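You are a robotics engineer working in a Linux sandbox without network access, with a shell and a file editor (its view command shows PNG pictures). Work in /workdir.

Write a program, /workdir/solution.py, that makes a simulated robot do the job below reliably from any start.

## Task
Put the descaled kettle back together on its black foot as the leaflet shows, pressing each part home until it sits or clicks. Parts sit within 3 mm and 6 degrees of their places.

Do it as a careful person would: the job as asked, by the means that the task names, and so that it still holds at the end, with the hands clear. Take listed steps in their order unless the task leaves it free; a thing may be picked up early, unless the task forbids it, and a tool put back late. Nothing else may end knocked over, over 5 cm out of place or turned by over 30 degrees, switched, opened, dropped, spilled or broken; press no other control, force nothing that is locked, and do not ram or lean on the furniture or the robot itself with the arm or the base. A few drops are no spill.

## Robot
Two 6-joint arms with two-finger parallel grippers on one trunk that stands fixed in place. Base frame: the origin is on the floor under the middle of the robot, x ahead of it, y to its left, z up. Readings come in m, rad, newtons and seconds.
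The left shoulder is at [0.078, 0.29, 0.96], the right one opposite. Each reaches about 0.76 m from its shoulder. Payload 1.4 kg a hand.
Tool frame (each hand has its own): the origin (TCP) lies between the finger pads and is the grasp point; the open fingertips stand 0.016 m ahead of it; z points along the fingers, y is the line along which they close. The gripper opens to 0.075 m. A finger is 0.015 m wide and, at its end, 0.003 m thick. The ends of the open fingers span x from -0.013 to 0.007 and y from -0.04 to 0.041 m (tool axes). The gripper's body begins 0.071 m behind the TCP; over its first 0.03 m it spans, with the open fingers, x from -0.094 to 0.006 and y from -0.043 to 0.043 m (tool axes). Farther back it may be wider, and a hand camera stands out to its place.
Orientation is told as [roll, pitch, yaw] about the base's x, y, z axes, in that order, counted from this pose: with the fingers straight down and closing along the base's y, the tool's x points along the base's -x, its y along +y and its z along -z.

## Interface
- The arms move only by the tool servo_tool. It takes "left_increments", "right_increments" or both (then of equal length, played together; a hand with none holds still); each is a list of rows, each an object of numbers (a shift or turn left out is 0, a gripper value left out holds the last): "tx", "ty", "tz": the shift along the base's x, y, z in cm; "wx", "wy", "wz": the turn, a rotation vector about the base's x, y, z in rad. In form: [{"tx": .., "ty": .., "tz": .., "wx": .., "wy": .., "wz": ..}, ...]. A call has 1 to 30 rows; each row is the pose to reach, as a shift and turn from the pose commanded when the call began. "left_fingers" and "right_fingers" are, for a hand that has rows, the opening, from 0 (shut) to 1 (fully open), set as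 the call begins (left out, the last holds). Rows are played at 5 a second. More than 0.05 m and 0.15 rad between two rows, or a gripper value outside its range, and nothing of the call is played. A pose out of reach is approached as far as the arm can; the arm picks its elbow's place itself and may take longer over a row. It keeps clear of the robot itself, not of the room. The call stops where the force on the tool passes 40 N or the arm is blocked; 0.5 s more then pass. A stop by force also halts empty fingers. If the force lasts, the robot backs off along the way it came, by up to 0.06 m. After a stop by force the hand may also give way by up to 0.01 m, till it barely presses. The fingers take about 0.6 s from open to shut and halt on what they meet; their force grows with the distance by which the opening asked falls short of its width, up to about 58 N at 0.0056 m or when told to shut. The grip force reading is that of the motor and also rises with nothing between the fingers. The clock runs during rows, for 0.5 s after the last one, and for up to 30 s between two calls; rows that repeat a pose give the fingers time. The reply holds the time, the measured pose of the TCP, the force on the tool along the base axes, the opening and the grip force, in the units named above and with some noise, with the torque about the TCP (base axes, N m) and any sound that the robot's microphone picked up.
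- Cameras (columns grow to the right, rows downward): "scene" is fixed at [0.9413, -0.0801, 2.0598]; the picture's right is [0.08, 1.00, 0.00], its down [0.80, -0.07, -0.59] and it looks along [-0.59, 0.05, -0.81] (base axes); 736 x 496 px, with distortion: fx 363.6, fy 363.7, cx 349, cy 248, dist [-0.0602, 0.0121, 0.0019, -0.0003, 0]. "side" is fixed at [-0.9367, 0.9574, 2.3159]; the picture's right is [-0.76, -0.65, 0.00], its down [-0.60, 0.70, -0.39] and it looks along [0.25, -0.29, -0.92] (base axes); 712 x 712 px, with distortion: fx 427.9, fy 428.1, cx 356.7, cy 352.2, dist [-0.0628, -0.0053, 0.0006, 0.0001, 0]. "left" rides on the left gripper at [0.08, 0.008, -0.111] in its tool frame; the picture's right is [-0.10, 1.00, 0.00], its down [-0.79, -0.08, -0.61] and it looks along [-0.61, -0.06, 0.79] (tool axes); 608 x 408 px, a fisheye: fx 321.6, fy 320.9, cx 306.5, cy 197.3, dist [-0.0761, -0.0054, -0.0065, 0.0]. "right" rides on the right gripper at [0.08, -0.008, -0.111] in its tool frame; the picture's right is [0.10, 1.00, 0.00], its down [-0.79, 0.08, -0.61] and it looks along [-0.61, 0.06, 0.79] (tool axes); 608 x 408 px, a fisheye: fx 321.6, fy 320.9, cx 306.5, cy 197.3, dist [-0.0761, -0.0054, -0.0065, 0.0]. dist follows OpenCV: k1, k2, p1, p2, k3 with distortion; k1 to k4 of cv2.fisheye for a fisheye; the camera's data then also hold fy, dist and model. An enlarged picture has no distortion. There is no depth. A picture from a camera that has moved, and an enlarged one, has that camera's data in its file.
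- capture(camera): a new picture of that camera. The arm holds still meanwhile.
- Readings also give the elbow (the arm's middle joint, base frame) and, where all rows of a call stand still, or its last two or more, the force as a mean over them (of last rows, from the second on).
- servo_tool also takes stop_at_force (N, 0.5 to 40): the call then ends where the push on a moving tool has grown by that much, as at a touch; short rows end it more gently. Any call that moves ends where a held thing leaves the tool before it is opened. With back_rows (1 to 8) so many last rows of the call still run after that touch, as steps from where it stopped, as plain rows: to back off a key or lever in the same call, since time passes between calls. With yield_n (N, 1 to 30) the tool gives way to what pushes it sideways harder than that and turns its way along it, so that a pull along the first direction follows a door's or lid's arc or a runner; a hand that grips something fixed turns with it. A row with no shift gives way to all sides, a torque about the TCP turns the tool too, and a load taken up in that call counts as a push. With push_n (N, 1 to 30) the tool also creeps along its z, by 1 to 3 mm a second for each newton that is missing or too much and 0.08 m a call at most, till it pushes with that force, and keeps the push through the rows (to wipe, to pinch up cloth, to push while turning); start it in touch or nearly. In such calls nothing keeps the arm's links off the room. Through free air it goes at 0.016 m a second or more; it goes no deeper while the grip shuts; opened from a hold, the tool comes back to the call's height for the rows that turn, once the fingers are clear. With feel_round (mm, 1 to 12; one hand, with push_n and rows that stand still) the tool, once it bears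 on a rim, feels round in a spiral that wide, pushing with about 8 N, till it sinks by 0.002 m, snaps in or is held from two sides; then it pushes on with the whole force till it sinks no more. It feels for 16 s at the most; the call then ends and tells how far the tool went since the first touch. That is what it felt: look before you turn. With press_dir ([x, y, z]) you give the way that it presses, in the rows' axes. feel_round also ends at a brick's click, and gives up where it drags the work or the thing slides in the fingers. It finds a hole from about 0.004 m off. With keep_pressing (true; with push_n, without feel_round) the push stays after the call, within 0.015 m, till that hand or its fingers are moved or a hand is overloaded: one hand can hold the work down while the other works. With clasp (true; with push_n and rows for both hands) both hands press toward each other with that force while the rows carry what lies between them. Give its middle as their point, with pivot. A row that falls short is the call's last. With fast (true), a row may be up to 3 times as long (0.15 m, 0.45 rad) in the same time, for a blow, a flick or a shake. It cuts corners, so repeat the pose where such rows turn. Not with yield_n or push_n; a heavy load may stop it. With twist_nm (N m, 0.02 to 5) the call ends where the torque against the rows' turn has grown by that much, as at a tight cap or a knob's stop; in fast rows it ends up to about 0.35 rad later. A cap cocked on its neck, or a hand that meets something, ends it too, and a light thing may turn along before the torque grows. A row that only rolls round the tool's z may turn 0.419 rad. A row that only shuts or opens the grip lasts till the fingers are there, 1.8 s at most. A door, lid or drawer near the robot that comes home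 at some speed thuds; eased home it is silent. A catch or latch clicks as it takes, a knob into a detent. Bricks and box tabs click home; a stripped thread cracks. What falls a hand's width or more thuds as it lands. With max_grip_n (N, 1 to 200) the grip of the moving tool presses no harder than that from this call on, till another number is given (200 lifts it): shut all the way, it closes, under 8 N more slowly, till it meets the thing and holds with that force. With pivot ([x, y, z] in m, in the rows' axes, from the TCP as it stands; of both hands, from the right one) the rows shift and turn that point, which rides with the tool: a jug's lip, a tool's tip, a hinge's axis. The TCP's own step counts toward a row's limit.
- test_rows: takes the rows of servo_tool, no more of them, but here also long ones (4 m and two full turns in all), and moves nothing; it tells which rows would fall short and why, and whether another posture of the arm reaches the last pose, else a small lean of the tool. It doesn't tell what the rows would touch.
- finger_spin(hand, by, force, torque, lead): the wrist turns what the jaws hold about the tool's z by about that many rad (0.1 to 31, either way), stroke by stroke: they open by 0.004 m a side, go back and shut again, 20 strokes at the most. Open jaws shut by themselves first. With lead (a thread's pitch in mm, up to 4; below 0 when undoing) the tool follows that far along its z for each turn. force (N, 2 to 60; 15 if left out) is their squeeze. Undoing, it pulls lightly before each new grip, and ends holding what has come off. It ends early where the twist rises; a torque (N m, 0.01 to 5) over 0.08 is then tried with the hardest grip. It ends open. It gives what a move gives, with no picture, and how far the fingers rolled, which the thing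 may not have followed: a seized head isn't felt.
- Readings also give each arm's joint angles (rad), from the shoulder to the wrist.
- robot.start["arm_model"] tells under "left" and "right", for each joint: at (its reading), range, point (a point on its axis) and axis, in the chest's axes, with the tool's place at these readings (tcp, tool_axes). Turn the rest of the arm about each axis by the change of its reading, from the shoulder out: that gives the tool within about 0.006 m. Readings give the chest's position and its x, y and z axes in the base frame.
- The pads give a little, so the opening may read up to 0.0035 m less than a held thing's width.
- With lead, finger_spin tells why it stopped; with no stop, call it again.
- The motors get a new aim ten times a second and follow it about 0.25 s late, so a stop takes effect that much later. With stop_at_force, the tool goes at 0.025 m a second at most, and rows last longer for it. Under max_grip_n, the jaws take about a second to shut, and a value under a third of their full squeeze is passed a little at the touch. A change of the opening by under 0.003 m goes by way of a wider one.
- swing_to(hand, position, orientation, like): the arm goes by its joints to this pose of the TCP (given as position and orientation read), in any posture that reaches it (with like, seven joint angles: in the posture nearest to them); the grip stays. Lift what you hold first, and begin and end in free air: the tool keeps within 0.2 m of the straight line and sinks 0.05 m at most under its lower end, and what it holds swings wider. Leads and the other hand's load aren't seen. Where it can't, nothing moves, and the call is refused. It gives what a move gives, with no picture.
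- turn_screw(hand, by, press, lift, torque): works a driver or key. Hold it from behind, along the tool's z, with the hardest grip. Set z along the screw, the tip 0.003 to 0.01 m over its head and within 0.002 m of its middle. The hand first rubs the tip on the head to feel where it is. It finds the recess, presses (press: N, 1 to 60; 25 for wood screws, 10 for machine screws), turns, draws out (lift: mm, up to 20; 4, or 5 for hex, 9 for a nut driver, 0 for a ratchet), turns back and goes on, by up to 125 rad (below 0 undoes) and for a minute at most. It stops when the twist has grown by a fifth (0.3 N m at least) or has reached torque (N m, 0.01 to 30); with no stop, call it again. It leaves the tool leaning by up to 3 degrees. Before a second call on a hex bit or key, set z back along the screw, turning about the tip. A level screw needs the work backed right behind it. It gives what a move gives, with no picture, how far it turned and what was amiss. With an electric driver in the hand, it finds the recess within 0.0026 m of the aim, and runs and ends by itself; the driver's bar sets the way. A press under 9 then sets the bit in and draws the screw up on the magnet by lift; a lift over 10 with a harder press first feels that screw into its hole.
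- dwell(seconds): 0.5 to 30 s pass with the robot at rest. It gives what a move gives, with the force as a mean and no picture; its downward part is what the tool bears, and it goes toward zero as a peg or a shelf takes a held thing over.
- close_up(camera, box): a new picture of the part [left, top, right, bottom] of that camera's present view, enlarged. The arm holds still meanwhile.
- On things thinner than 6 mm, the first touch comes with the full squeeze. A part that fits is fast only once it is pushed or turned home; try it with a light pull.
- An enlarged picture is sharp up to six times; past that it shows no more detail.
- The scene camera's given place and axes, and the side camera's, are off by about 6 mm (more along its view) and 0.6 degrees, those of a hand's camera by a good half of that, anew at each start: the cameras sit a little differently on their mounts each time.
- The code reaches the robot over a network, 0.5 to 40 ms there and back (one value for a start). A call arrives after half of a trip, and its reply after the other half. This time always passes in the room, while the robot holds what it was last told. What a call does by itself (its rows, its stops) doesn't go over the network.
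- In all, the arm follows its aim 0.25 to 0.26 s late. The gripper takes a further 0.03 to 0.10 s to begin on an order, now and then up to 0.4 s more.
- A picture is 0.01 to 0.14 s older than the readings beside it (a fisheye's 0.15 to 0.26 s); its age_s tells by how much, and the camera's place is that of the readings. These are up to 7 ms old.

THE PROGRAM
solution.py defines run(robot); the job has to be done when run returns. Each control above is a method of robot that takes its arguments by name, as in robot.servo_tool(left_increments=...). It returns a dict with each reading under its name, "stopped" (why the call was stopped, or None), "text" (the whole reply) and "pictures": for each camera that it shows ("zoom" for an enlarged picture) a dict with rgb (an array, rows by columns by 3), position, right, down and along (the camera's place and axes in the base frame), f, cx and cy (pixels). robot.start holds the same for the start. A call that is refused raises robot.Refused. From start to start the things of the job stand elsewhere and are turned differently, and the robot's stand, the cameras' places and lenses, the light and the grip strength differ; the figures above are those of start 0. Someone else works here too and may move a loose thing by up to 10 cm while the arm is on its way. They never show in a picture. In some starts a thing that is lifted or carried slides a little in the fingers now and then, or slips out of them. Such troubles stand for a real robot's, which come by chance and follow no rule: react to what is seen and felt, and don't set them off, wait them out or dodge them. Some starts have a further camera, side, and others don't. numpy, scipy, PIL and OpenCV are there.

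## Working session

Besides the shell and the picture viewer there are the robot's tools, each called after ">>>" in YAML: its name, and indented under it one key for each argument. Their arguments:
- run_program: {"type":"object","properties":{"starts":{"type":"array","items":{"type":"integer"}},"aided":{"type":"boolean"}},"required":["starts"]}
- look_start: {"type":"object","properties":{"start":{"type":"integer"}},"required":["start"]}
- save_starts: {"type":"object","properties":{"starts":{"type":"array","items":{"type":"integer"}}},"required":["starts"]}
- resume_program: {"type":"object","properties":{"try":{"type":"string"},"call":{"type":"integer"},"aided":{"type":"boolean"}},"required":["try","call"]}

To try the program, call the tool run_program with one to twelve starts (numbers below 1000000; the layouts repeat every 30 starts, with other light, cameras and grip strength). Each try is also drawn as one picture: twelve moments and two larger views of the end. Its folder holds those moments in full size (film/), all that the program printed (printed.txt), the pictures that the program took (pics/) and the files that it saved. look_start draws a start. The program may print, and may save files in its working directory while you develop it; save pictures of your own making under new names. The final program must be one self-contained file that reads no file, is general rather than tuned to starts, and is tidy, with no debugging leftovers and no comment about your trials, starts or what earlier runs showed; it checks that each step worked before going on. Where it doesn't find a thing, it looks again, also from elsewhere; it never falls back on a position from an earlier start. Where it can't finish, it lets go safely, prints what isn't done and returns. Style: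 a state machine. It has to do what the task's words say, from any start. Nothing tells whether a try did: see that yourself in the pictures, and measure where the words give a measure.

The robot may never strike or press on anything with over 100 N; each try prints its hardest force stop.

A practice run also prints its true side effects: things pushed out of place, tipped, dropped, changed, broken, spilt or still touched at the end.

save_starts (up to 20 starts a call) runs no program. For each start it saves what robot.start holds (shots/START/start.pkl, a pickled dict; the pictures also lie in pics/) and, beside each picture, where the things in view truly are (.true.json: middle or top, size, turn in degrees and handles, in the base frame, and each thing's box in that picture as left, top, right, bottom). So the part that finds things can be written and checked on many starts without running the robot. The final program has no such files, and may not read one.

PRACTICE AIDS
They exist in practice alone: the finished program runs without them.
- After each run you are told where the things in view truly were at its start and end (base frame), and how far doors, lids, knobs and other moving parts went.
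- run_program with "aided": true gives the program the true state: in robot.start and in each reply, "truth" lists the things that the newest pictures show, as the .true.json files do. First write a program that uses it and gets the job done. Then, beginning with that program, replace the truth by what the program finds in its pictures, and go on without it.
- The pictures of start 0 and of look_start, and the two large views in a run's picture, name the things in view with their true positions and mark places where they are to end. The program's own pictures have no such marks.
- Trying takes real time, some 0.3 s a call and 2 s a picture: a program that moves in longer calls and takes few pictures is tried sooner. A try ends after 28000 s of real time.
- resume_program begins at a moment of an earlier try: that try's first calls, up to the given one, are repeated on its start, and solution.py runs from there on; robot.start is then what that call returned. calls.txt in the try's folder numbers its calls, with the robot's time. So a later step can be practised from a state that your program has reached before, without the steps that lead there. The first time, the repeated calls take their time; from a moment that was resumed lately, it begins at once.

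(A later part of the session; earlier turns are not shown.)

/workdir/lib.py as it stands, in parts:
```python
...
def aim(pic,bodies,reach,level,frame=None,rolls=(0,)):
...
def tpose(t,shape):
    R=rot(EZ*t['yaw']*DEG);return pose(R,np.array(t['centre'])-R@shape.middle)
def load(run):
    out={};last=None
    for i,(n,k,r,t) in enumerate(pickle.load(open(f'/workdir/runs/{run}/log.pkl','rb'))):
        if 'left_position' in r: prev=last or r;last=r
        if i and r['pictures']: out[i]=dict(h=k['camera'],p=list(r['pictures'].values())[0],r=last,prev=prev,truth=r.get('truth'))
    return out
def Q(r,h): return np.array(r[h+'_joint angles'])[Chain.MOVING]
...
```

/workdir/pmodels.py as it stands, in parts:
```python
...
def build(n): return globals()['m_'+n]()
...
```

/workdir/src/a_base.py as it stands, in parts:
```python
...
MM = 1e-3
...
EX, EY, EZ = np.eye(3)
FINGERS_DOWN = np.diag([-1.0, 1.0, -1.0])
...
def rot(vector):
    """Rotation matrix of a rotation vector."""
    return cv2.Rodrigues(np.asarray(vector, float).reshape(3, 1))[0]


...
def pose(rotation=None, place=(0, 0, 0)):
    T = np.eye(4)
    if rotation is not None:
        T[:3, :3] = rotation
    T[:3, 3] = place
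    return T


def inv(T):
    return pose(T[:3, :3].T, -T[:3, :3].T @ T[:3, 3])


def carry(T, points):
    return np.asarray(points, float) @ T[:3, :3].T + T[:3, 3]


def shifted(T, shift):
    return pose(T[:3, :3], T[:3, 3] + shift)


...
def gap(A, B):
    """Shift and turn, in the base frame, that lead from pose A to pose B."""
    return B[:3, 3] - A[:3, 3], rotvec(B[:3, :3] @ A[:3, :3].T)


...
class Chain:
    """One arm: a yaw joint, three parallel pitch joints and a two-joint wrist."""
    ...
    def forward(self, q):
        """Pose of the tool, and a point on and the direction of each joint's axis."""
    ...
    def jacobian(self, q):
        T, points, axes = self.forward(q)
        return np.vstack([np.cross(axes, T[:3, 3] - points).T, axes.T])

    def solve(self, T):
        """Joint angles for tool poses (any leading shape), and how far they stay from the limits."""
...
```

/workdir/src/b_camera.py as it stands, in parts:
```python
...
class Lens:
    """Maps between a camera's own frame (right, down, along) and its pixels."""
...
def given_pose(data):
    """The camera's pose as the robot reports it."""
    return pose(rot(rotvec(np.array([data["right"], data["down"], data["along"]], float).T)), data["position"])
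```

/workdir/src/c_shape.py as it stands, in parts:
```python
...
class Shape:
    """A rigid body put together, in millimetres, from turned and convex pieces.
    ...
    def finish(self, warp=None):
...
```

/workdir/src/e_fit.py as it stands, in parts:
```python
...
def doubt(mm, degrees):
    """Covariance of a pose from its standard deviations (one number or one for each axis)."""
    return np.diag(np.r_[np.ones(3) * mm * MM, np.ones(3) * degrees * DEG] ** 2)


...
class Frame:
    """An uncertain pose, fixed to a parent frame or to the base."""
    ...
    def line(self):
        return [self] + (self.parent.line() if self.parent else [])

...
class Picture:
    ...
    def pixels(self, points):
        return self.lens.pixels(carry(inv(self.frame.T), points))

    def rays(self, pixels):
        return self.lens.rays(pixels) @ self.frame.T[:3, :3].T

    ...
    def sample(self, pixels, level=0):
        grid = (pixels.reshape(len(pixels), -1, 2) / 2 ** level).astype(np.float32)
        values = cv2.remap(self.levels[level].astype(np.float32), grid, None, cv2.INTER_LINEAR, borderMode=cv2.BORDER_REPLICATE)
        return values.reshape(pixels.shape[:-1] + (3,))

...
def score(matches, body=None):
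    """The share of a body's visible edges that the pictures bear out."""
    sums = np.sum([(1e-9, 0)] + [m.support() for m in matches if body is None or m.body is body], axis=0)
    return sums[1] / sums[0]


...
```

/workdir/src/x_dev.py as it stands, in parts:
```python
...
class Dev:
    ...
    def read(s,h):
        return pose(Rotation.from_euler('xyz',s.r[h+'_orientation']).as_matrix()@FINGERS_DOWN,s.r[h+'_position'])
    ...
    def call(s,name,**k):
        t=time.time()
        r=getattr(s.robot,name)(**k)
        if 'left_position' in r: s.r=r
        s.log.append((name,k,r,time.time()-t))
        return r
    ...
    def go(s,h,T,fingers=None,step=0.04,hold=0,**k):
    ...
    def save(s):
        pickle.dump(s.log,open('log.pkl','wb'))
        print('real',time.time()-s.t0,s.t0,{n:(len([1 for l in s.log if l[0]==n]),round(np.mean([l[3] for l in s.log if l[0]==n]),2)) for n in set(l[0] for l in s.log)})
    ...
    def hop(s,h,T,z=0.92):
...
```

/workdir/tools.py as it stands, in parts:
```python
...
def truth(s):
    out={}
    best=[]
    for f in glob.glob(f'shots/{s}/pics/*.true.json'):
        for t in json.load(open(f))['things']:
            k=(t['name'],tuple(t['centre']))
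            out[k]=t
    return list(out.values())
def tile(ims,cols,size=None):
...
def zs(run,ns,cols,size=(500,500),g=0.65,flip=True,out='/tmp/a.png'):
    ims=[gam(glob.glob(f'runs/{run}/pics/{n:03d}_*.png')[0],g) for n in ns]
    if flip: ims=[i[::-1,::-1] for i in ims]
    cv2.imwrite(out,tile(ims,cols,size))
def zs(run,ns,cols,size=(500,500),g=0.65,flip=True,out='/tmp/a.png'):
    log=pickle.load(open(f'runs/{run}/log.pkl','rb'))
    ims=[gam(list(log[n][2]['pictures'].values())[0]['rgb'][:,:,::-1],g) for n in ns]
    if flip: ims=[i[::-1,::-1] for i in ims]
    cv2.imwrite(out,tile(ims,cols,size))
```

View /tmp/a.png

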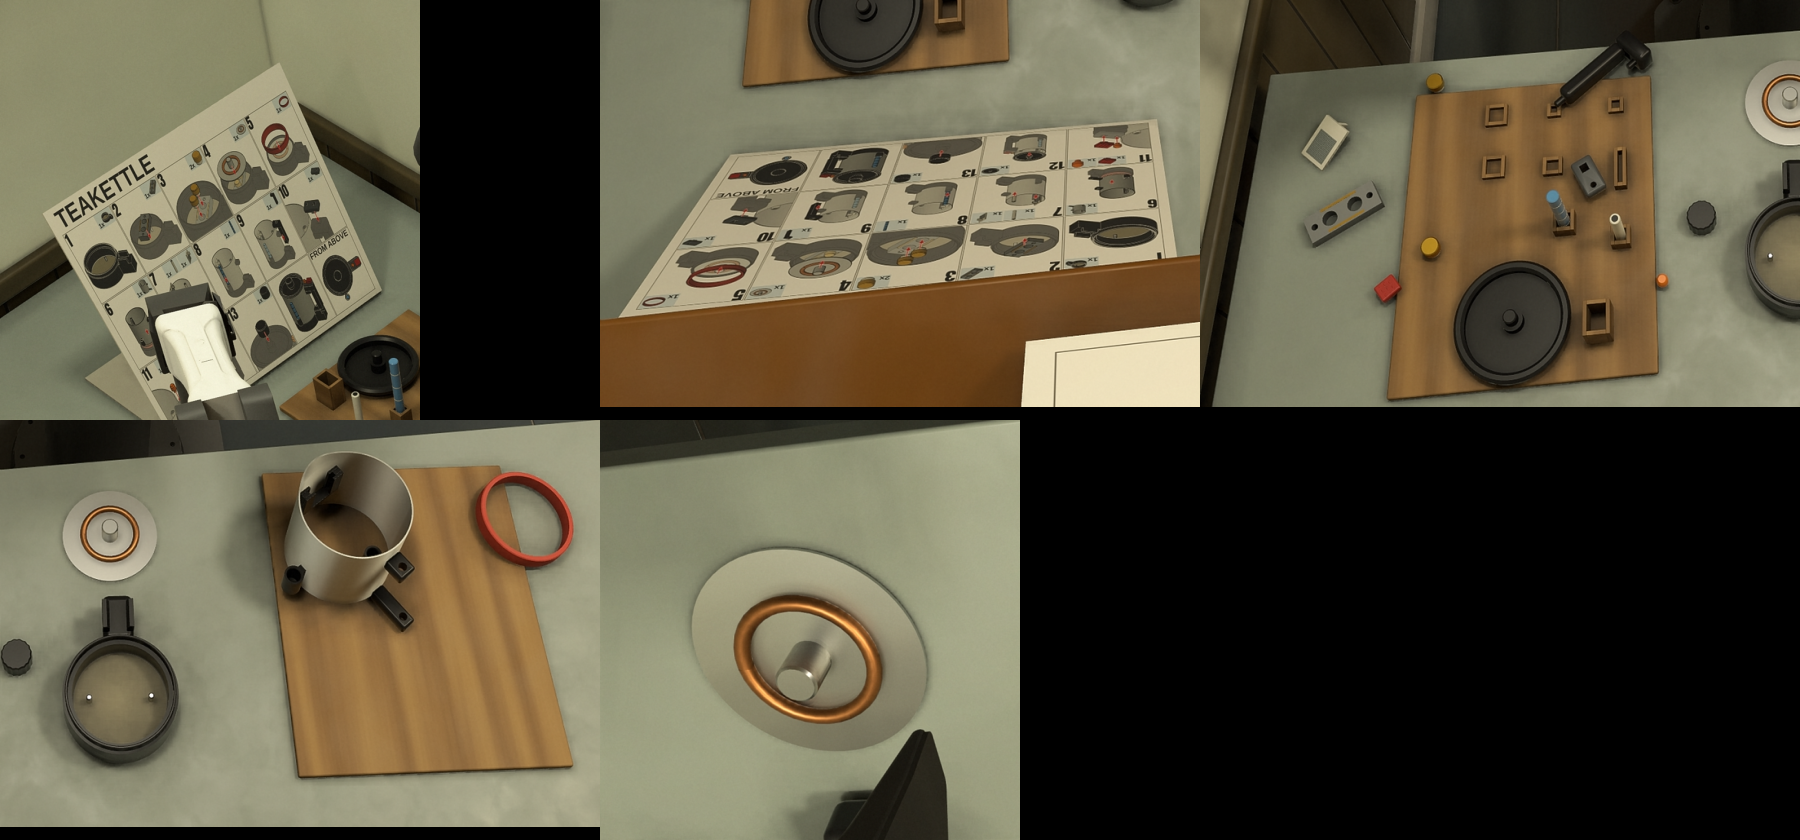

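```bash
cd /workdir && cat > /tmp/e.py <<'E'

def run(robot):
    d=Dev(robot);h='right';c=d.ch[h]
    T=pose(rot(EZ*0.6)@FINGERS_DOWN,(0.40,-0.30,0.83))
    d.hop(h,T)
    q0=c.solve(d.cmd[h])[0]
    # staircase, all joints at once
    seq=list(range(0,21,2))+list(range(18,-21,-2))+list(range(-18,21,2))
    for k in seq:
        d.go(h,c.forward(q0+k*1e-3*np.array([1,1,1,1.5,1.5,1.5]))[0]);d.log[-1][1]['qc']=c.solve(d.cmd[h])[0]
    for i in range(4):
        d.call('dwell',seconds=2);d.log[-1][1]['qc']=c.solve(d.cmd[h])[0]
    d.go(h,c.forward(q0)[0])
    for j in range(6):
        for k in (30,25,20,15,10,5,0,-10,-5,0,5,10,15,20,30):
            q=q0.copy();q[j]+=k*1e-3*(1 if j<3 else 1.6)
            d.go(h,c.forward(q)[0],hold=1);d.log[-1][1]['qc']=q;d.log[-1][1]['j']=j
            d.call('close_up',camera=h,box=[230,170,380,320])
        d.go(h,c.forward(q0)[0])
    d.save()
E
cat src/a_base.py src/b_camera.py src/x_dev.py /tmp/e.py > solution.py
```

```text
(no output)
```

>>> run_program:
  starts: [0,4]

```text
start 0: the program ran to its end; ended at 145 s after 243 calls; force stops 0; side effects: none; picture: runs/007_start0/film.png
truly, at the start (base frame, m): kettle foot middle [0.555, -0.026, 0.765], turned 176.0 degrees; control block middle [0.483, -0.515, 0.747], turned -151.0 degrees; heating plate middle [0.398, -0.021, 0.753], turned -92.0 degrees; seal ring middle [0.426, 0.431, 0.756], turned -108.0 degrees; limescale filter middle [0.4, -0.543, 0.744], turned 139.0 degrees; steam pipe middle [0.538, -0.215, 0.783], turned -90.0 degrees; water gauge middle [0.518, -0.275, 0.796], turned -90.0 degrees; thermostat middle [0.342, -0.428, 0.749], turned 129.0 degrees; thermostat middle [0.532, -0.415, 0.757], turned 121.0 degrees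; steel jug middle [0.467, 0.225, 0.81], turned 32.0 degrees; kettle handle middle [0.357, -0.234, 0.761], turned -138.0 degrees; switch block middle [0.472, -0.249, 0.758], turned -153.0 degrees; pilot lens middle [0.586, -0.173, 0.749], turned 149.0 degrees; rocker cap middle [0.568, -0.458, 0.748], turned -52.0 degrees; dished lid middle [0.613, -0.326, 0.763], turned -177.0 degrees; lid knob middle [0.524, -0.129, 0.75], turned -39.0 degrees
truly, at the end (base frame, m): kettle foot middle [0.555, -0.026, 0.765], turned 176.0 degrees; control block middle [0.483, -0.515, 0.747], turned -151.0 degrees; heating plate middle [0.398, -0.021, 0.753], turned -92.0 degrees; seal ring middle [0.426, 0.431, 0.756], turned -108.0 degrees; limescale filter middle [0.4, -0.543, 0.744], turned 139.0 degrees; steam pipe middle [0.538, -0.215, 0.783], turned -90.0 degrees; water gauge middle [0.518, -0.275, 0.796], turned -90.0 degrees; thermostat middle [0.342, -0.428, 0.749], turned 129.0 degrees; thermostat middle [0.532, -0.415, 0.757], turned 121.0 degrees; steel jug middle [0.467, 0.225, 0.81], turned 32.0 degrees; kettle handle middle [0.357, -0.234, 0.761], turned -138.0 degrees; switch block middle [0.472, -0.249, 0.758], turned -153.0 degrees; pilot lens middle [0.586, -0.173, 0.749], turned 149.0 degrees; rocker cap middle [0.568, -0.458, 0.748], turned -52.0 degrees; dished lid middle [0.613, -0.326, 0.763], turned -177.0 degrees; lid knob middle [0.524, -0.129, 0.75], turned -39.0 degrees
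real 191.87807035446167 1797975664.6121595 {'start': (1, np.float64(0.0)), 'dwell': (4, np.float64(1.57)), 'close_up': (90, np.float64(1.01)), 'servo_tool': (149, np.float64(0.63))}

start 4: the program ran to its end; ended at 147 s after 243 calls; force stops 0; side effects: none; picture: runs/007_start4/film.png
truly, at the start (base frame, m): kettle foot middle [0.489, -0.081, 0.765], turned 91.0 degrees; control block middle [0.301, -0.467, 0.755], turned 58.0 degrees; heating plate middle [0.391, 0.128, 0.761], turned -37.0 degrees; seal ring middle [0.483, 0.34, 0.757], turned 29.0 degrees; limescale filter middle [0.441, -0.459, 0.752], turned -112.0 degrees; steam pipe middle [0.488, -0.265, 0.783], turned -90.0 degrees; water gauge middle [0.468, -0.325, 0.796], turned -90.0 degrees; thermostat middle [0.326, -0.246, 0.757], turned -127.0 degrees; thermostat middle [0.385, -0.463, 0.757], turned -117.0 degrees; steel jug middle [0.58, 0.138, 0.81], turned 70.0 degrees; kettle handle middle [0.454, -0.381, 0.761], turned 107.0 degrees; switch block middle [0.552, -0.202, 0.75], turned 75.0 degrees; pilot lens middle [0.443, -0.533, 0.749], turned 105.0 degrees; rocker cap middle [0.622, -0.331, 0.756], turned 93.0 degrees; dished lid middle [0.572, -0.504, 0.763], turned 101.0 degrees; lid knob middle [0.356, -0.002, 0.75], turned 127.0 degrees
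truly, at the end (base frame, m): kettle foot middle [0.489, -0.081, 0.765], turned 91.0 degrees; control block middle [0.301, -0.467, 0.755], turned 58.0 degrees; heating plate middle [0.391, 0.128, 0.761], turned -37.0 degrees; seal ring middle [0.483, 0.34, 0.757], turned 29.0 degrees; limescale filter middle [0.441, -0.459, 0.752], turned -112.0 degrees; steam pipe middle [0.488, -0.265, 0.783], turned -90.0 degrees; water gauge middle [0.468, -0.325, 0.796], turned -90.0 degrees; thermostat middle [0.326, -0.246, 0.757], turned -127.0 degrees; thermostat middle [0.385, -0.463, 0.757], turned -117.0 degrees; steel jug middle [0.58, 0.138, 0.81], turned 70.0 degrees; kettle handle middle [0.454, -0.381, 0.761], turned 107.0 degrees; switch block middle [0.552, -0.202, 0.75], turned 75.0 degrees; pilot lens middle [0.443, -0.533, 0.749], turned 105.0 degrees; rocker cap middle [0.622, -0.331, 0.756], turned 93.0 degrees; dished lid middle [0.572, -0.504, 0.763], turned 101.0 degrees; lid knob middle [0.356, -0.002, 0.75], turned 127.0 degrees
real 195.6762456893921 1797975663.6979835 {'close_up': (90, np.float64(1.0)), 'servo_tool': (149, np.float64(0.66)), 'dwell': (4, np.float64(1.62)), 'start': (1, np.float64(0.0))}
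```

```bash
cd /workdir && cat >> tools.py <<'E'
def plot(series,size=(300,260),title=''):
    im=np.full((size[1],size[0],3),255,np.uint8)
    A=np.vstack([np.c_[x,y] for x,y in series]);lo,hi=A.min(0),A.max(0)+1e-9
    cols=[(200,0,0),(0,0,220),(0,150,0),(0,0,0),(200,0,200),(0,160,200)]
    f=lambda p:np.c_[10+(p[:,0]-lo[0])/(hi[0]-lo[0])*(size[0]-20),size[1]-20-(p[:,1]-lo[1])/(hi[1]-lo[1])*(size[1]-40)].astype(np.int32)
    z=f(np.zeros((1,2)))[0];cv2.line(im,(0,z[1]),(size[0],z[1]),(200,200,200));cv2.line(im,(z[0],0),(z[0],size[1]),(200,200,200))
    for (x,y),c in zip(series,cols):
        p=f(np.c_[x,y]);cv2.polylines(im,[p],False,c,1,cv2.LINE_AA)
        for q in p: cv2.circle(im,tuple(map(int,q)),2,c,-1)
    cv2.putText(im,title,(5,12),0,.4,(0,0,0));cv2.putText(im,'x %.3g..%.3g y %.3g..%.3g'%(lo[0],hi[0],lo[1],hi[1]),(5,size[1]-5),0,.4,(0,0,0))
    return im
E
cat > /tmp/an.py <<'E'
exec(open('/workdir/lib.py').read())
from tools import plot
ims=[]
for s in (0,4):
    L=pickle.load(open(f'runs/007_start{s}/log.pkl','rb'));h='right'
    c=Chain(L[0][2]['arm_model'][h],np.array([0,0,.96]))
    print(c.limits.T)
    rd=lambda r:pose(Rotation.from_euler('xyz',r[h+'_orientation']).as_matrix()@FINGERS_DOWN,r[h+'_position'])
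    A=[(k['qc'],Q(r,h),c.solve(rd(r))[0],np.r_[r[h+'_contact_force'],r[h+'_torque']]@c.jacobian(Q(r,h))) for n,k,r,t in L if 'qc' in k and 'j' not in k];A=np.array(A)
    print('ik-q',(A[:,2]-A[:,1]).mean(0)*1e3,(A[:,2]-A[:,1]).std(0)*1e3)
    for j in range(6):
        x=(A[:,0,j]-A[0,0,j])*1e3
        ims.append(plot([(x,(A[:,1,j]-A[0,0,j])*1e3),(x,(A[:,2,j]-A[0,0,j])*1e3)],title=f's{s} J{j+1} read vs cmd'))
    print('torque/err',[np.polyfit(A[:,2,j]-A[:,0,j],A[:,3,j],1).round(2) for j in range(6)])
    for j in range(6):
        idx=[i for i,l in enumerate(L) if l[1].get('j')==j]
        P=[list(L[i+1][2]['pictures'].values())[0] for i in idx];G=[cv2.GaussianBlur(cv2.cvtColor(p['rgb'],cv2.COLOR_RGB2GRAY),(0,0),1.5) for p in P]
        ref=4;p0=cv2.goodFeaturesToTrack(G[ref],100,.02,15)
        le=Lens(P[ref]);q0=c.solve(rd(L[idx[ref]][2]))[0];X=inv(c.forward(q0)[0])@given_pose(P[ref]);T0=given_pose(P[ref])
        ry=le.rays(p0[:,0])@T0[:3,:3].T;W=T0[:3,3]+ry*((.752-T0[2,3])/ry[:,2:]);xs=[];ys=[]
        for i,p,g in zip(idx,P,G):
            q=c.solve(given_pose(p)@inv(X))[0];pr=lambda q:le.pixels(carry(inv(c.forward(q)[0]@X),W))
            u=pr(q);p1,st,er=cv2.calcOpticalFlowPyrLK(G[ref],g,p0,u[:,None].astype(np.float32).copy(),winSize=(31,31),flags=cv2.OPTFLOW_USE_INITIAL_FLOW)
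            J=(pr(q+np.eye(6)[j]*1e-3)-u);ok=st[:,0]>0
            xs.append((q[j]-q0[j])*1e3);ys.append(np.median((((p1[:,0]-u)*J).sum(1)/(J*J).sum(1))[ok]))
        ims.append(plot([(xs,ys)],title=f's{s} J{j+1} true-read vs read'))
    print(L[-3][2]['text'],P[0]['right'],P[0]['position'])
cv2.imwrite('/tmp/a.png',tile(ims,6))
E
python3 /tmp/an.py
```

```text
[[-2.58 -1.54  0.03 -1.54  0.03 -2.06]
 [ 3.02  2.06  3.05  1.54  3.11  2.06]]
ik-q [ 0.16 -0.1   0.32 -0.17  0.2  -0.09] [0.81 0.73 0.99 0.98 0.81 0.92]
torque/err [array([46.35,  0.05]), array([24.52,  0.02]), array([12.01, -0.07]), array([-14.28,  -0.03]), array([-12.24,  -0.01]), array([ 4.11, -0.01])]
time_s: 143.9
left_position: [0.3001, 0.1487, 0.9913]
left_orientation: [0.005, -0.007, -0.004]
left_contact_force: [-0.7, -0.5, 0.2]
left_torque: [0.02, 0.02, -0.01]
left_gripper_width: 0.075
left_grasp_force: 0.0
left_joint angles: [0.494, 0.188, 0.0, 1.573, 1.377, 1.58, 0.49]
left_elbow: [0.1208, 0.267, 1.2191]
right_position: [0.4164, -0.2865, 0.8334]
right_orientation: [-0.04, -0.044, 0.63]
right_contact_force: [1.1, -0.7, -0.8]
right_torque: [-0.03, 0.01, 0.07]
right_gripper_width: 0.075
right_grasp_force: 0.2
right_joint angles: [0.106, 0.532, 0.0, 1.74, 0.812, 1.583, -0.524]
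right_elbow: [0.213, -0.2839, 1.187]
right joints allow a turn about the tool's z of: [2.618, -1.571]
chest position: [-0.0, 0.0001, 0.9601]
chest axes: [[1.0, 0.0, 0.0], [0.0, 1.0, 0.0], [0.0, 0.0, 1.0]] [-0.66  0.75 -0.04] [ 0.35 -0.34  0.94]
[[-2.58 -1.54  0.03 -1.54  0.03 -2.06]
 [ 3.02  2.06  3.05  1.54  3.11  2.06]]
ik-q [ 0.24  0.51 -0.72  0.05  0.17 -0.23] [0.65 0.71 0.92 1.08 0.88 0.96]
torque/err [array([32.51, -0.05]), array([37.77, -0.16]), array([37.63, -0.02]), array([12.51, -0.09]), array([-9.34,  0.  ]), array([ 4.68, -0.02])]
time_s: 146.6
left_position: [0.2705, 0.046, 0.9692]
left_orientation: [-0.002, -0.012, -0.005]
left_contact_force: [-0.3, -0.2, 0.1]
left_torque: [0.04, -0.02, 0.0]
left_gripper_width: 0.075
left_grasp_force: 0.0
left_joint angles: [0.787, 0.328, 0.0, 1.482, 1.321, 1.578, 0.782]
left_elbow: [0.1341, 0.2262, 1.2101]
right_position: [0.4174, -0.2853, 0.8333]
right_orientation: [-0.04, -0.047, 0.625]
right_contact_force: [2.2, 0.0, 0.4]
right_torque: [-0.04, 0.02, -0.02]
right_gripper_width: 0.075
right_grasp_force: 0.1
right_joint angles: [0.108, 0.534, 0.0, 1.737, 0.808, 1.583, -0.517]
right_elbow: [0.2141, -0.2832, 1.1871]
right joints allow a turn about the tool's z of: [2.618, -1.571]
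chest position: [-0.0001, 0.0001, 0.9599]
chest axes: [[1.0, 0.0, 0.0], [0.0, 1.0, 0.0], [0.0, 0.0, 1.0]] [-0.66  0.75 -0.04] [ 0.35 -0.34  0.94]
```

View /tmp/a.png

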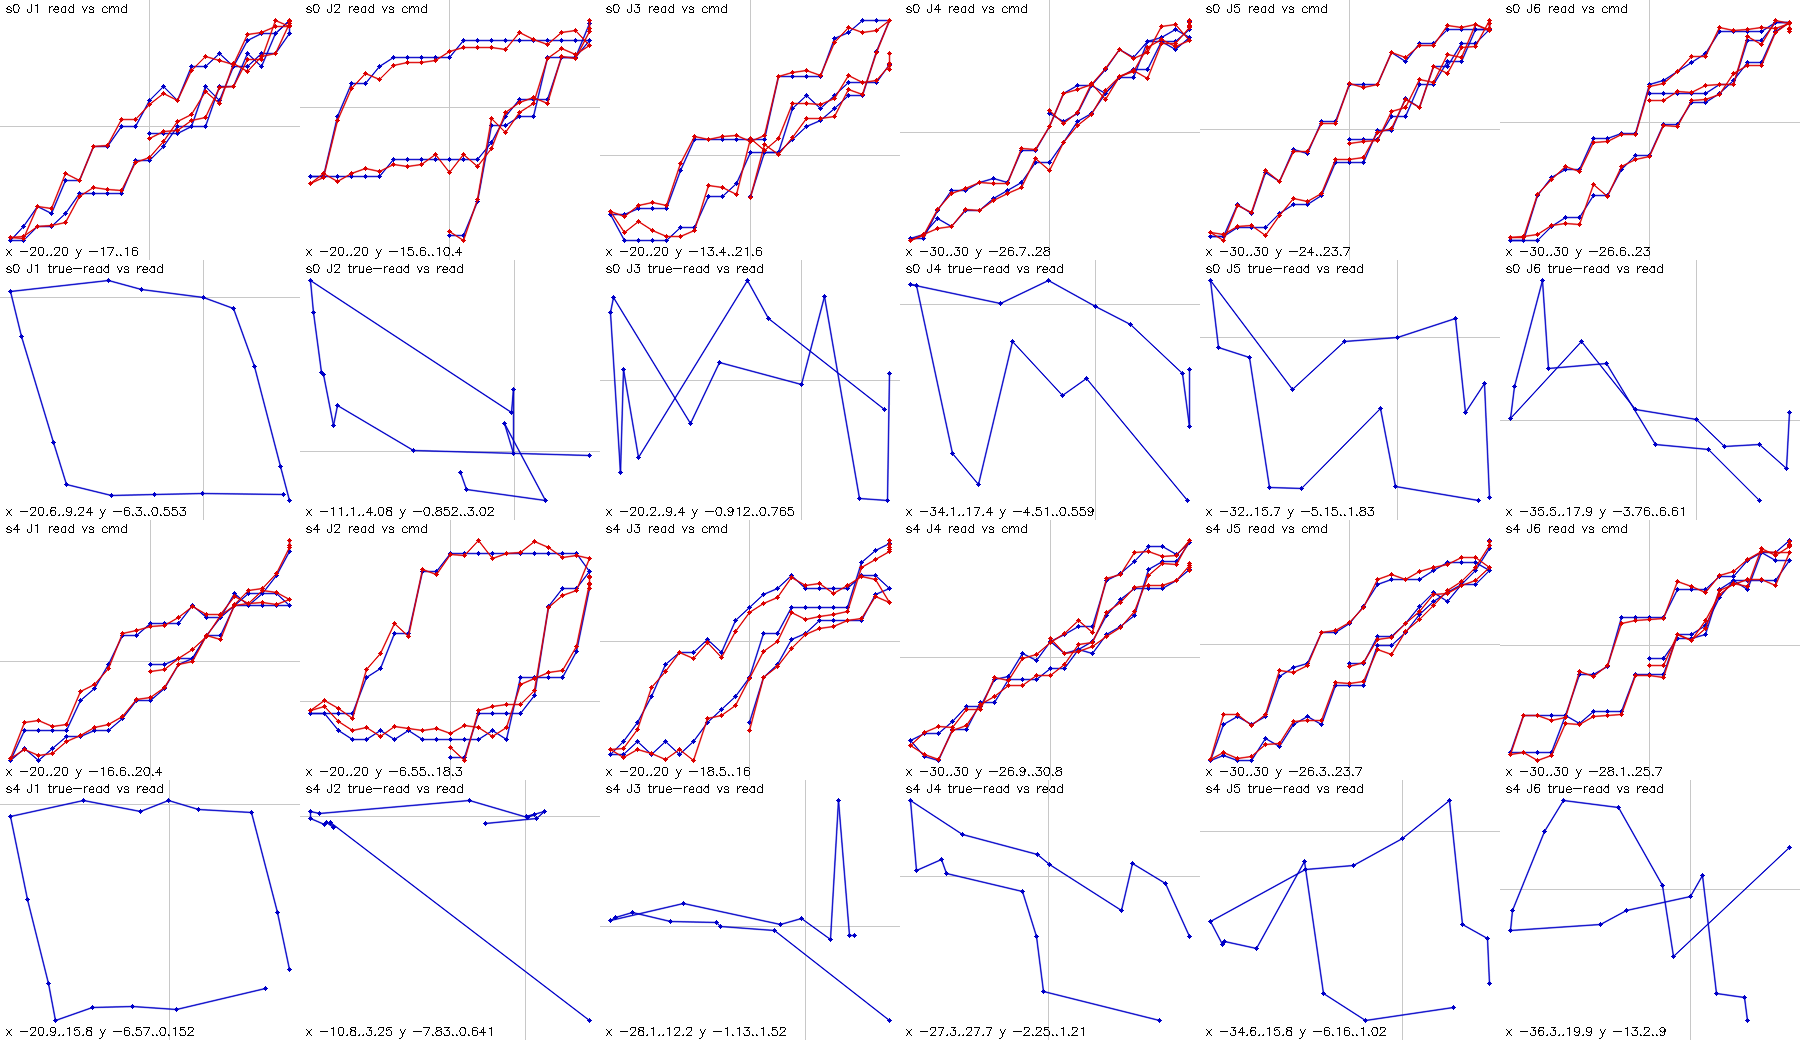

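```bash
cd /workdir && cat > /tmp/e.py <<'E'

def run(robot):
    np.set_printoptions(precision=1,suppress=True,linewidth=220)
    d=Dev(robot);h='right';c=d.ch[h]
    T=pose(rot(EZ*0.0)@FINGERS_DOWN,(0.42,-0.30,0.86))
    d.hop(h,T);T=d.cmd[h]
    def rep(name,f,n=14):
        P=[]
        for i in range(n):
            f(i);P.append(np.r_[gap(d.cmd[h],d.read(h))]*1e3)
        P=np.array(P);print(name,'sd',P[3:].std(0),'\n  x',P[:,0],'\n  y',P[:,1],'\n  z',P[:,2])
    rep('same',lambda i:d.go(h,T))
    rep('same5',lambda i:d.go(h,T,hold=4))
    rep('tiny',lambda i:d.go(h,shifted(T,EZ*1e-4*(i%2))))
    rep('down2',lambda i:d.go(h,shifted(T,-EZ*2e-3*i)))
    def f(i,**k): d.go(h,T);d.go(h,shifted(T,-EZ*.02),**k)
    rep('updown',f)
    rep('updown slow',lambda i:f(i,step=.002))
    rep('updown hold',lambda i:f(i,step=.004,hold=5))
    rep('updown guard',lambda i:f(i,step=.004,stop_at_force=12))
    d.save()
E
cat src/a_base.py src/b_camera.py src/x_dev.py /tmp/e.py > solution.py
```

```text
(no output)
```

>>> run_program:
  starts: [1]

```text
start 1: the program ran to its end; ended at 208 s after 169 calls; force stops 0; side effects: none; picture: runs/008_start1/film.png
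truly, at the start (base frame, m): kettle foot middle [0.625, -0.005, 0.765], turned -14.0 degrees; control block middle [0.432, -0.536, 0.747], turned -137.0 degrees; heating plate middle [0.406, 0.11, 0.758], turned 2.0 degrees; seal ring middle [0.379, 0.323, 0.757], turned -168.0 degrees; limescale filter middle [0.396, -0.252, 0.752], turned 148.0 degrees; steam pipe middle [0.538, -0.215, 0.783], turned -90.0 degrees; water gauge middle [0.518, -0.275, 0.796], turned -90.0 degrees; thermostat middle [0.337, -0.323, 0.749], turned 97.0 degrees; thermostat middle [0.534, -0.127, 0.749], turned 149.0 degrees; steel jug middle [0.583, 0.401, 0.81], turned -5.0 degrees; kettle handle middle [0.623, -0.296, 0.761], turned 112.0 degrees; switch block middle [0.333, -0.424, 0.75], turned -136.0 degrees; pilot lens middle [0.355, -0.195, 0.757], turned -31.0 degrees; rocker cap middle [0.435, -0.266, 0.756], turned 38.0 degrees; dished lid middle [0.581, -0.427, 0.763], turned 103.0 degrees; lid knob middle [0.386, -0.15, 0.75], turned 86.0 degrees
truly, at the end (base frame, m): kettle foot middle [0.625, -0.005, 0.765], turned -14.0 degrees; control block middle [0.432, -0.536, 0.747], turned -137.0 degrees; heating plate middle [0.406, 0.11, 0.758], turned 2.0 degrees; seal ring middle [0.379, 0.323, 0.757], turned -168.0 degrees; limescale filter middle [0.396, -0.252, 0.752], turned 148.0 degrees; steam pipe middle [0.538, -0.215, 0.783], turned -90.0 degrees; water gauge middle [0.518, -0.275, 0.796], turned -90.0 degrees; thermostat middle [0.337, -0.323, 0.749], turned 97.0 degrees; thermostat middle [0.534, -0.127, 0.749], turned 149.0 degrees; steel jug middle [0.583, 0.401, 0.81], turned -5.0 degrees; kettle handle middle [0.623, -0.296, 0.761], turned 112.0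 degrees; switch block middle [0.333, -0.424, 0.75], turned -136.0 degrees; pilot lens middle [0.355, -0.195, 0.757], turned -31.0 degrees; rocker cap middle [0.435, -0.266, 0.756], turned 38.0 degrees; dished lid middle [0.581, -0.427, 0.763], turned 103.0 degrees; lid knob middle [0.386, -0.15, 0.75], turned 86.0 degrees
same sd [0.1 0.  0.2 0.  0.4 0. ] 
  x [4.2 4.2 4.1 4.1 4.1 4.  4.  3.9 3.9 3.9 3.8 4.  4.  3.9] 
  y [-0.6 -0.6 -0.6 -0.6 -0.6 -0.6 -0.6 -0.6 -0.6 -0.6 -0.6 -0.6 -0.6 -0.6] 
  z [5.  4.9 4.8 4.8 4.7 4.7 4.6 4.6 4.5 4.5 4.5 4.3 4.3 4.2]
same5 sd [0.2 0.  0.3 0.1 1.  0. ] 
  x [3.8 3.8 3.7 3.6 3.6 3.3 3.3 3.3 3.2 3.1 3.1 3.1 3.  3. ] 
  y [-0.6 -0.6 -0.6 -0.6 -0.5 -0.5 -0.5 -0.5 -0.5 -0.5 -0.5 -0.5 -0.5 -0.5] 
  z [4.1 4.  3.9 3.9 3.8 3.9 3.8 3.7 3.6 3.5 3.4 3.1 3.  3. ]
tiny sd [0.9 0.2 0.8 0.6 2.9 0. ] 
  x [2.9 2.9 2.9 2.8 2.8 2.8 1.9 1.8 1.8 1.8 0.6 0.5 0.5 0.4] 
  y [-0.5 -0.4 -0.4 -0.4 -0.4 -0.4 -0.1 -0.   0.1  0.1 -0.2 -0.3 -0.3 -0.3] 
  z [2.9 2.8 2.9 2.7 2.8 2.7 2.4 2.3 2.4 2.2 1.  0.9 0.9 0.8]
down2 sd [0.4 0.2 0.6 0.2 2.3 0.9] 
  x [0.4 0.6 0.6 1.  1.3 1.5 1.9 1.8 1.1 1.8 1.9 1.4 1.4 2.6] 
  y [-0.3  0.1  0.3 -0.1  0.3  0.4  0.2  0.4  0.3  0.1  0.4 -0.  -0.2  0.4] 
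  z [0.9 1.8 2.9 4.6 4.7 5.7 6.  6.1 4.7 6.  6.2 6.1 5.7 5.4]
updown sd [1.1 0.5 0.6 0.2 3.6 1. ] 
  x [1.8 1.4 1.5 0.8 1.3 0.9 1.3 2.7 1.7 2.8 2.3 4.2 3.9 2.3] 
  y [ 0.1  0.1  0.3  0.3  0.5 -0.3 -0.9  0.5  0.3 -0.5 -0.  -0.   0.6  0.6] 
  z [4.7 4.2 4.  4.1 4.2 4.1 4.5 4.6 3.6 4.  4.  5.8 5.4 4.7]
updown slow sd [0.5 0.5 0.3 0.1 1.6 1. ] 
  x [2.2 1.9 1.9 0.9 1.4 2.1 2.1 2.4 1.7 2.8 1.4 2.2 1.4 1.4] 
  y [ 0.5 -0.1  0.3  0.3  0.3  0.5  1.  -0.  -0.6  0.3  0.4 -0.1  0.6  1.1] 
  z [5.4 5.  4.9 4.2 4.7 4.7 5.1 4.7 4.7 5.  4.  4.6 4.2 4.1]
updown hold sd [0.5 0.2 0.2 0.1 1.2 0.8] 
  x [1.5 1.7 1.  1.7 2.4 2.5 1.6 1.6 2.  1.8 3.  2.6 2.8 2.2] 
  y [-0.1  0.3  0.7  0.6  0.2  0.3 -0.  -0.   0.7 -0.   0.3  0.3  0.4  0.3] 
  z [4.9 4.8 5.1 5.1 5.5 5.5 4.6 5.2 5.2 5.  5.  5.2 5.3 4.9]
updown guard sd [0.8 0.4 0.6 0.1 2.  0.9] 
  x [ 1.7  1.3  0.7  0.9 -0.   2.1  2.4  2.1  2.7  2.1  1.5  1.7  2.2  0.8] 
  y [-0.   0.1 -0.   0.2 -0.1  0.4  0.3 -0.2  0.5  0.1  0.7  0.3  1.2 -0.2] 
  z [4.1 4.5 3.8 4.  3.5 5.1 5.4 4.8 5.4 5.3 4.4 4.9 5.3 4.6]
real 161.74552083015442 1797976219.5856555 {'start': (1, np.float64(0.0)), 'servo_tool': (169, np.float64(0.96))}
```

```bash
cd /workdir
python3 -c "
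from tools import *
zs('005_start0',[37,39,41,43,45,49,57,59,65,69,77,55],4,(430,430))
for s in range(20):
    print(s,[(t['name'][:7],t['tilt']) for t in truth(s) if t['tilt']>0])
"
```

```text
0 [('seal ri', 8), ('limesca', 67), ('kettle ', 95)]
1 [('heating', 6), ('limesca', 67), ('kettle ', 89)]
2 [('seal ri', 6), ('limesca', 67), ('steel j', 7), ('kettle ', 89), ('dished ', 8)]
3 [('seal ri', 8), ('limesca', 67), ('kettle ', 89), ('lid kno', 21)]
4 [('control', 11), ('limesca', 67), ('kettle ', 89), ('dished ', 8)]
5 [('control', 16), ('limesca', 67), ('kettle ', 94), ('switch ', 48)]
6 [('seal ri', 7), ('limesca', 90), ('thermos', 90), ('kettle ', 88), ('lid kno', 22)]
7 [('control', 11), ('heating', 8), ('limesca', 67), ('kettle ', 89), ('dished ', 6)]
8 [('heating', 9), ('seal ri', 8), ('limesca', 67), ('kettle ', 89)]
9 [('seal ri', 7), ('limesca', 67), ('steel j', 6), ('kettle ', 89), ('dished ', 6)]
10 [('heating', 5), ('limesca', 67), ('kettle ', 89), ('lid kno', 23)]
11 [('control', 7), ('heating', 5), ('limesca', 67), ('kettle ', 89), ('dished ', 6)]
12 [('limesca', 67), ('thermos', 90), ('steel j', 7), ('kettle ', 89)]
13 [('seal ri', 8), ('limesca', 67), ('steel j', 5), ('kettle ', 88), ('dished ', 7)]
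14 [('limesca', 67), ('kettle ', 96), ('dished ', 6)]
15 [('limesca', 67), ('kettle ', 100)]
16 [('heating', 5), ('limesca', 67), ('kettle ', 88)]
17 [('limesca', 67), ('steel j', 5), ('kettle ', 89)]
18 [('control', 13), ('limesca', 67), ('steel j', 7), ('kettle ', 83)]
19 [('heating', 7), ('limesca', 67), ('kettle ', 94)]
```

View /tmp/a.png

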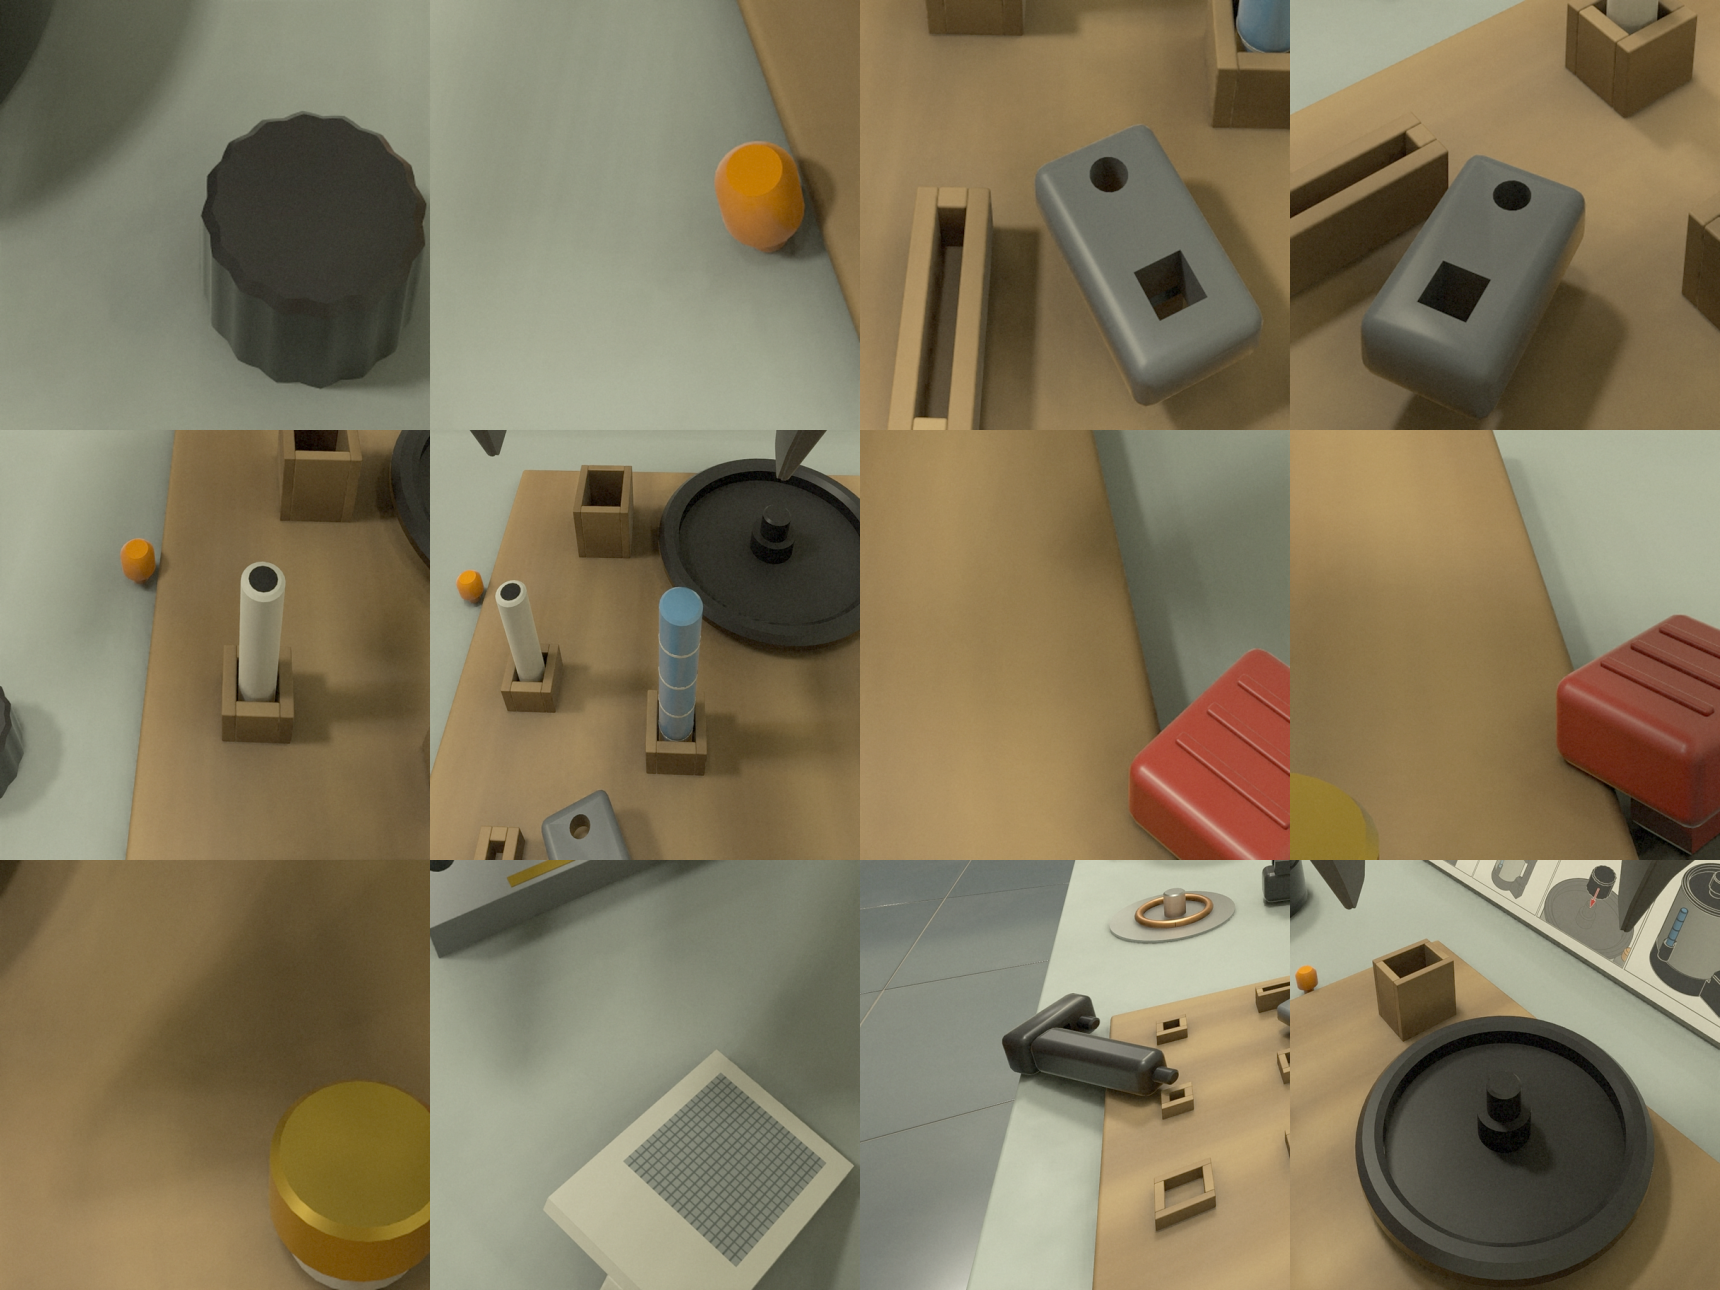

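```bash
cd /workdir && cat > /tmp/b.py <<'E'
exec(open('/workdir/lib.py').read())
d=json.load(open('runs/002_start0/pics/003_zoom.json'));d['rgb']=cv2.imread('runs/002_start0/pics/003_zoom.png')[:,:,::-1]
print([t for t in truth(0) if t['name'] not in NAMES])
S={n:build(n) for n in NAMES.values()}
B=[Frame(tpose(t,S[NAMES[t['name']]]),None,doubt(.4,(.02,.02,.4)),S[NAMES[t['name']]]) for t in truth(0) if t['tilt']==0 and t['name'] in NAMES]
B.append(Frame(pose(None,(.513,-.315,.74)),shape=Shape(4).box('wood',(-160,160),(-135,135),(0,8)).finish()))
pic=Picture(d,Frame(given_pose(d),None,doubt(6,.6)),(150,155,125))
print(aim(pic,B,40,1));m,C=fit([pic],B,B,[pic.frame],[8,4,2,2]);print(score(m))
x,y=np.meshgrid(np.arange(-170,170,1/3),np.arange(140,-140,-1/3))
im=pic.sample(pic.pixels(np.stack([x*MM+.513,y*MM-.315,0*x+.748],-1))).astype(np.uint8)[:,:,::-1].copy()
for k in range(-160,170,20):
    cv2.putText(im,str(k),((k+170)*3-10,12),0,.4,(255,255,255));cv2.putText(im,str(k),(0,(140-k)*3+4),0,.4,(255,255,255))
    for l in range(-120,140,20): cv2.circle(im,((k+170)*3,(140-l)*3),1,(255,255,255),-1)
cv2.imwrite('/tmp/a.png',im)
E
python3 /tmp/b.py
```

```text
[]
0.5255761742591858
0.6918404550694978
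```

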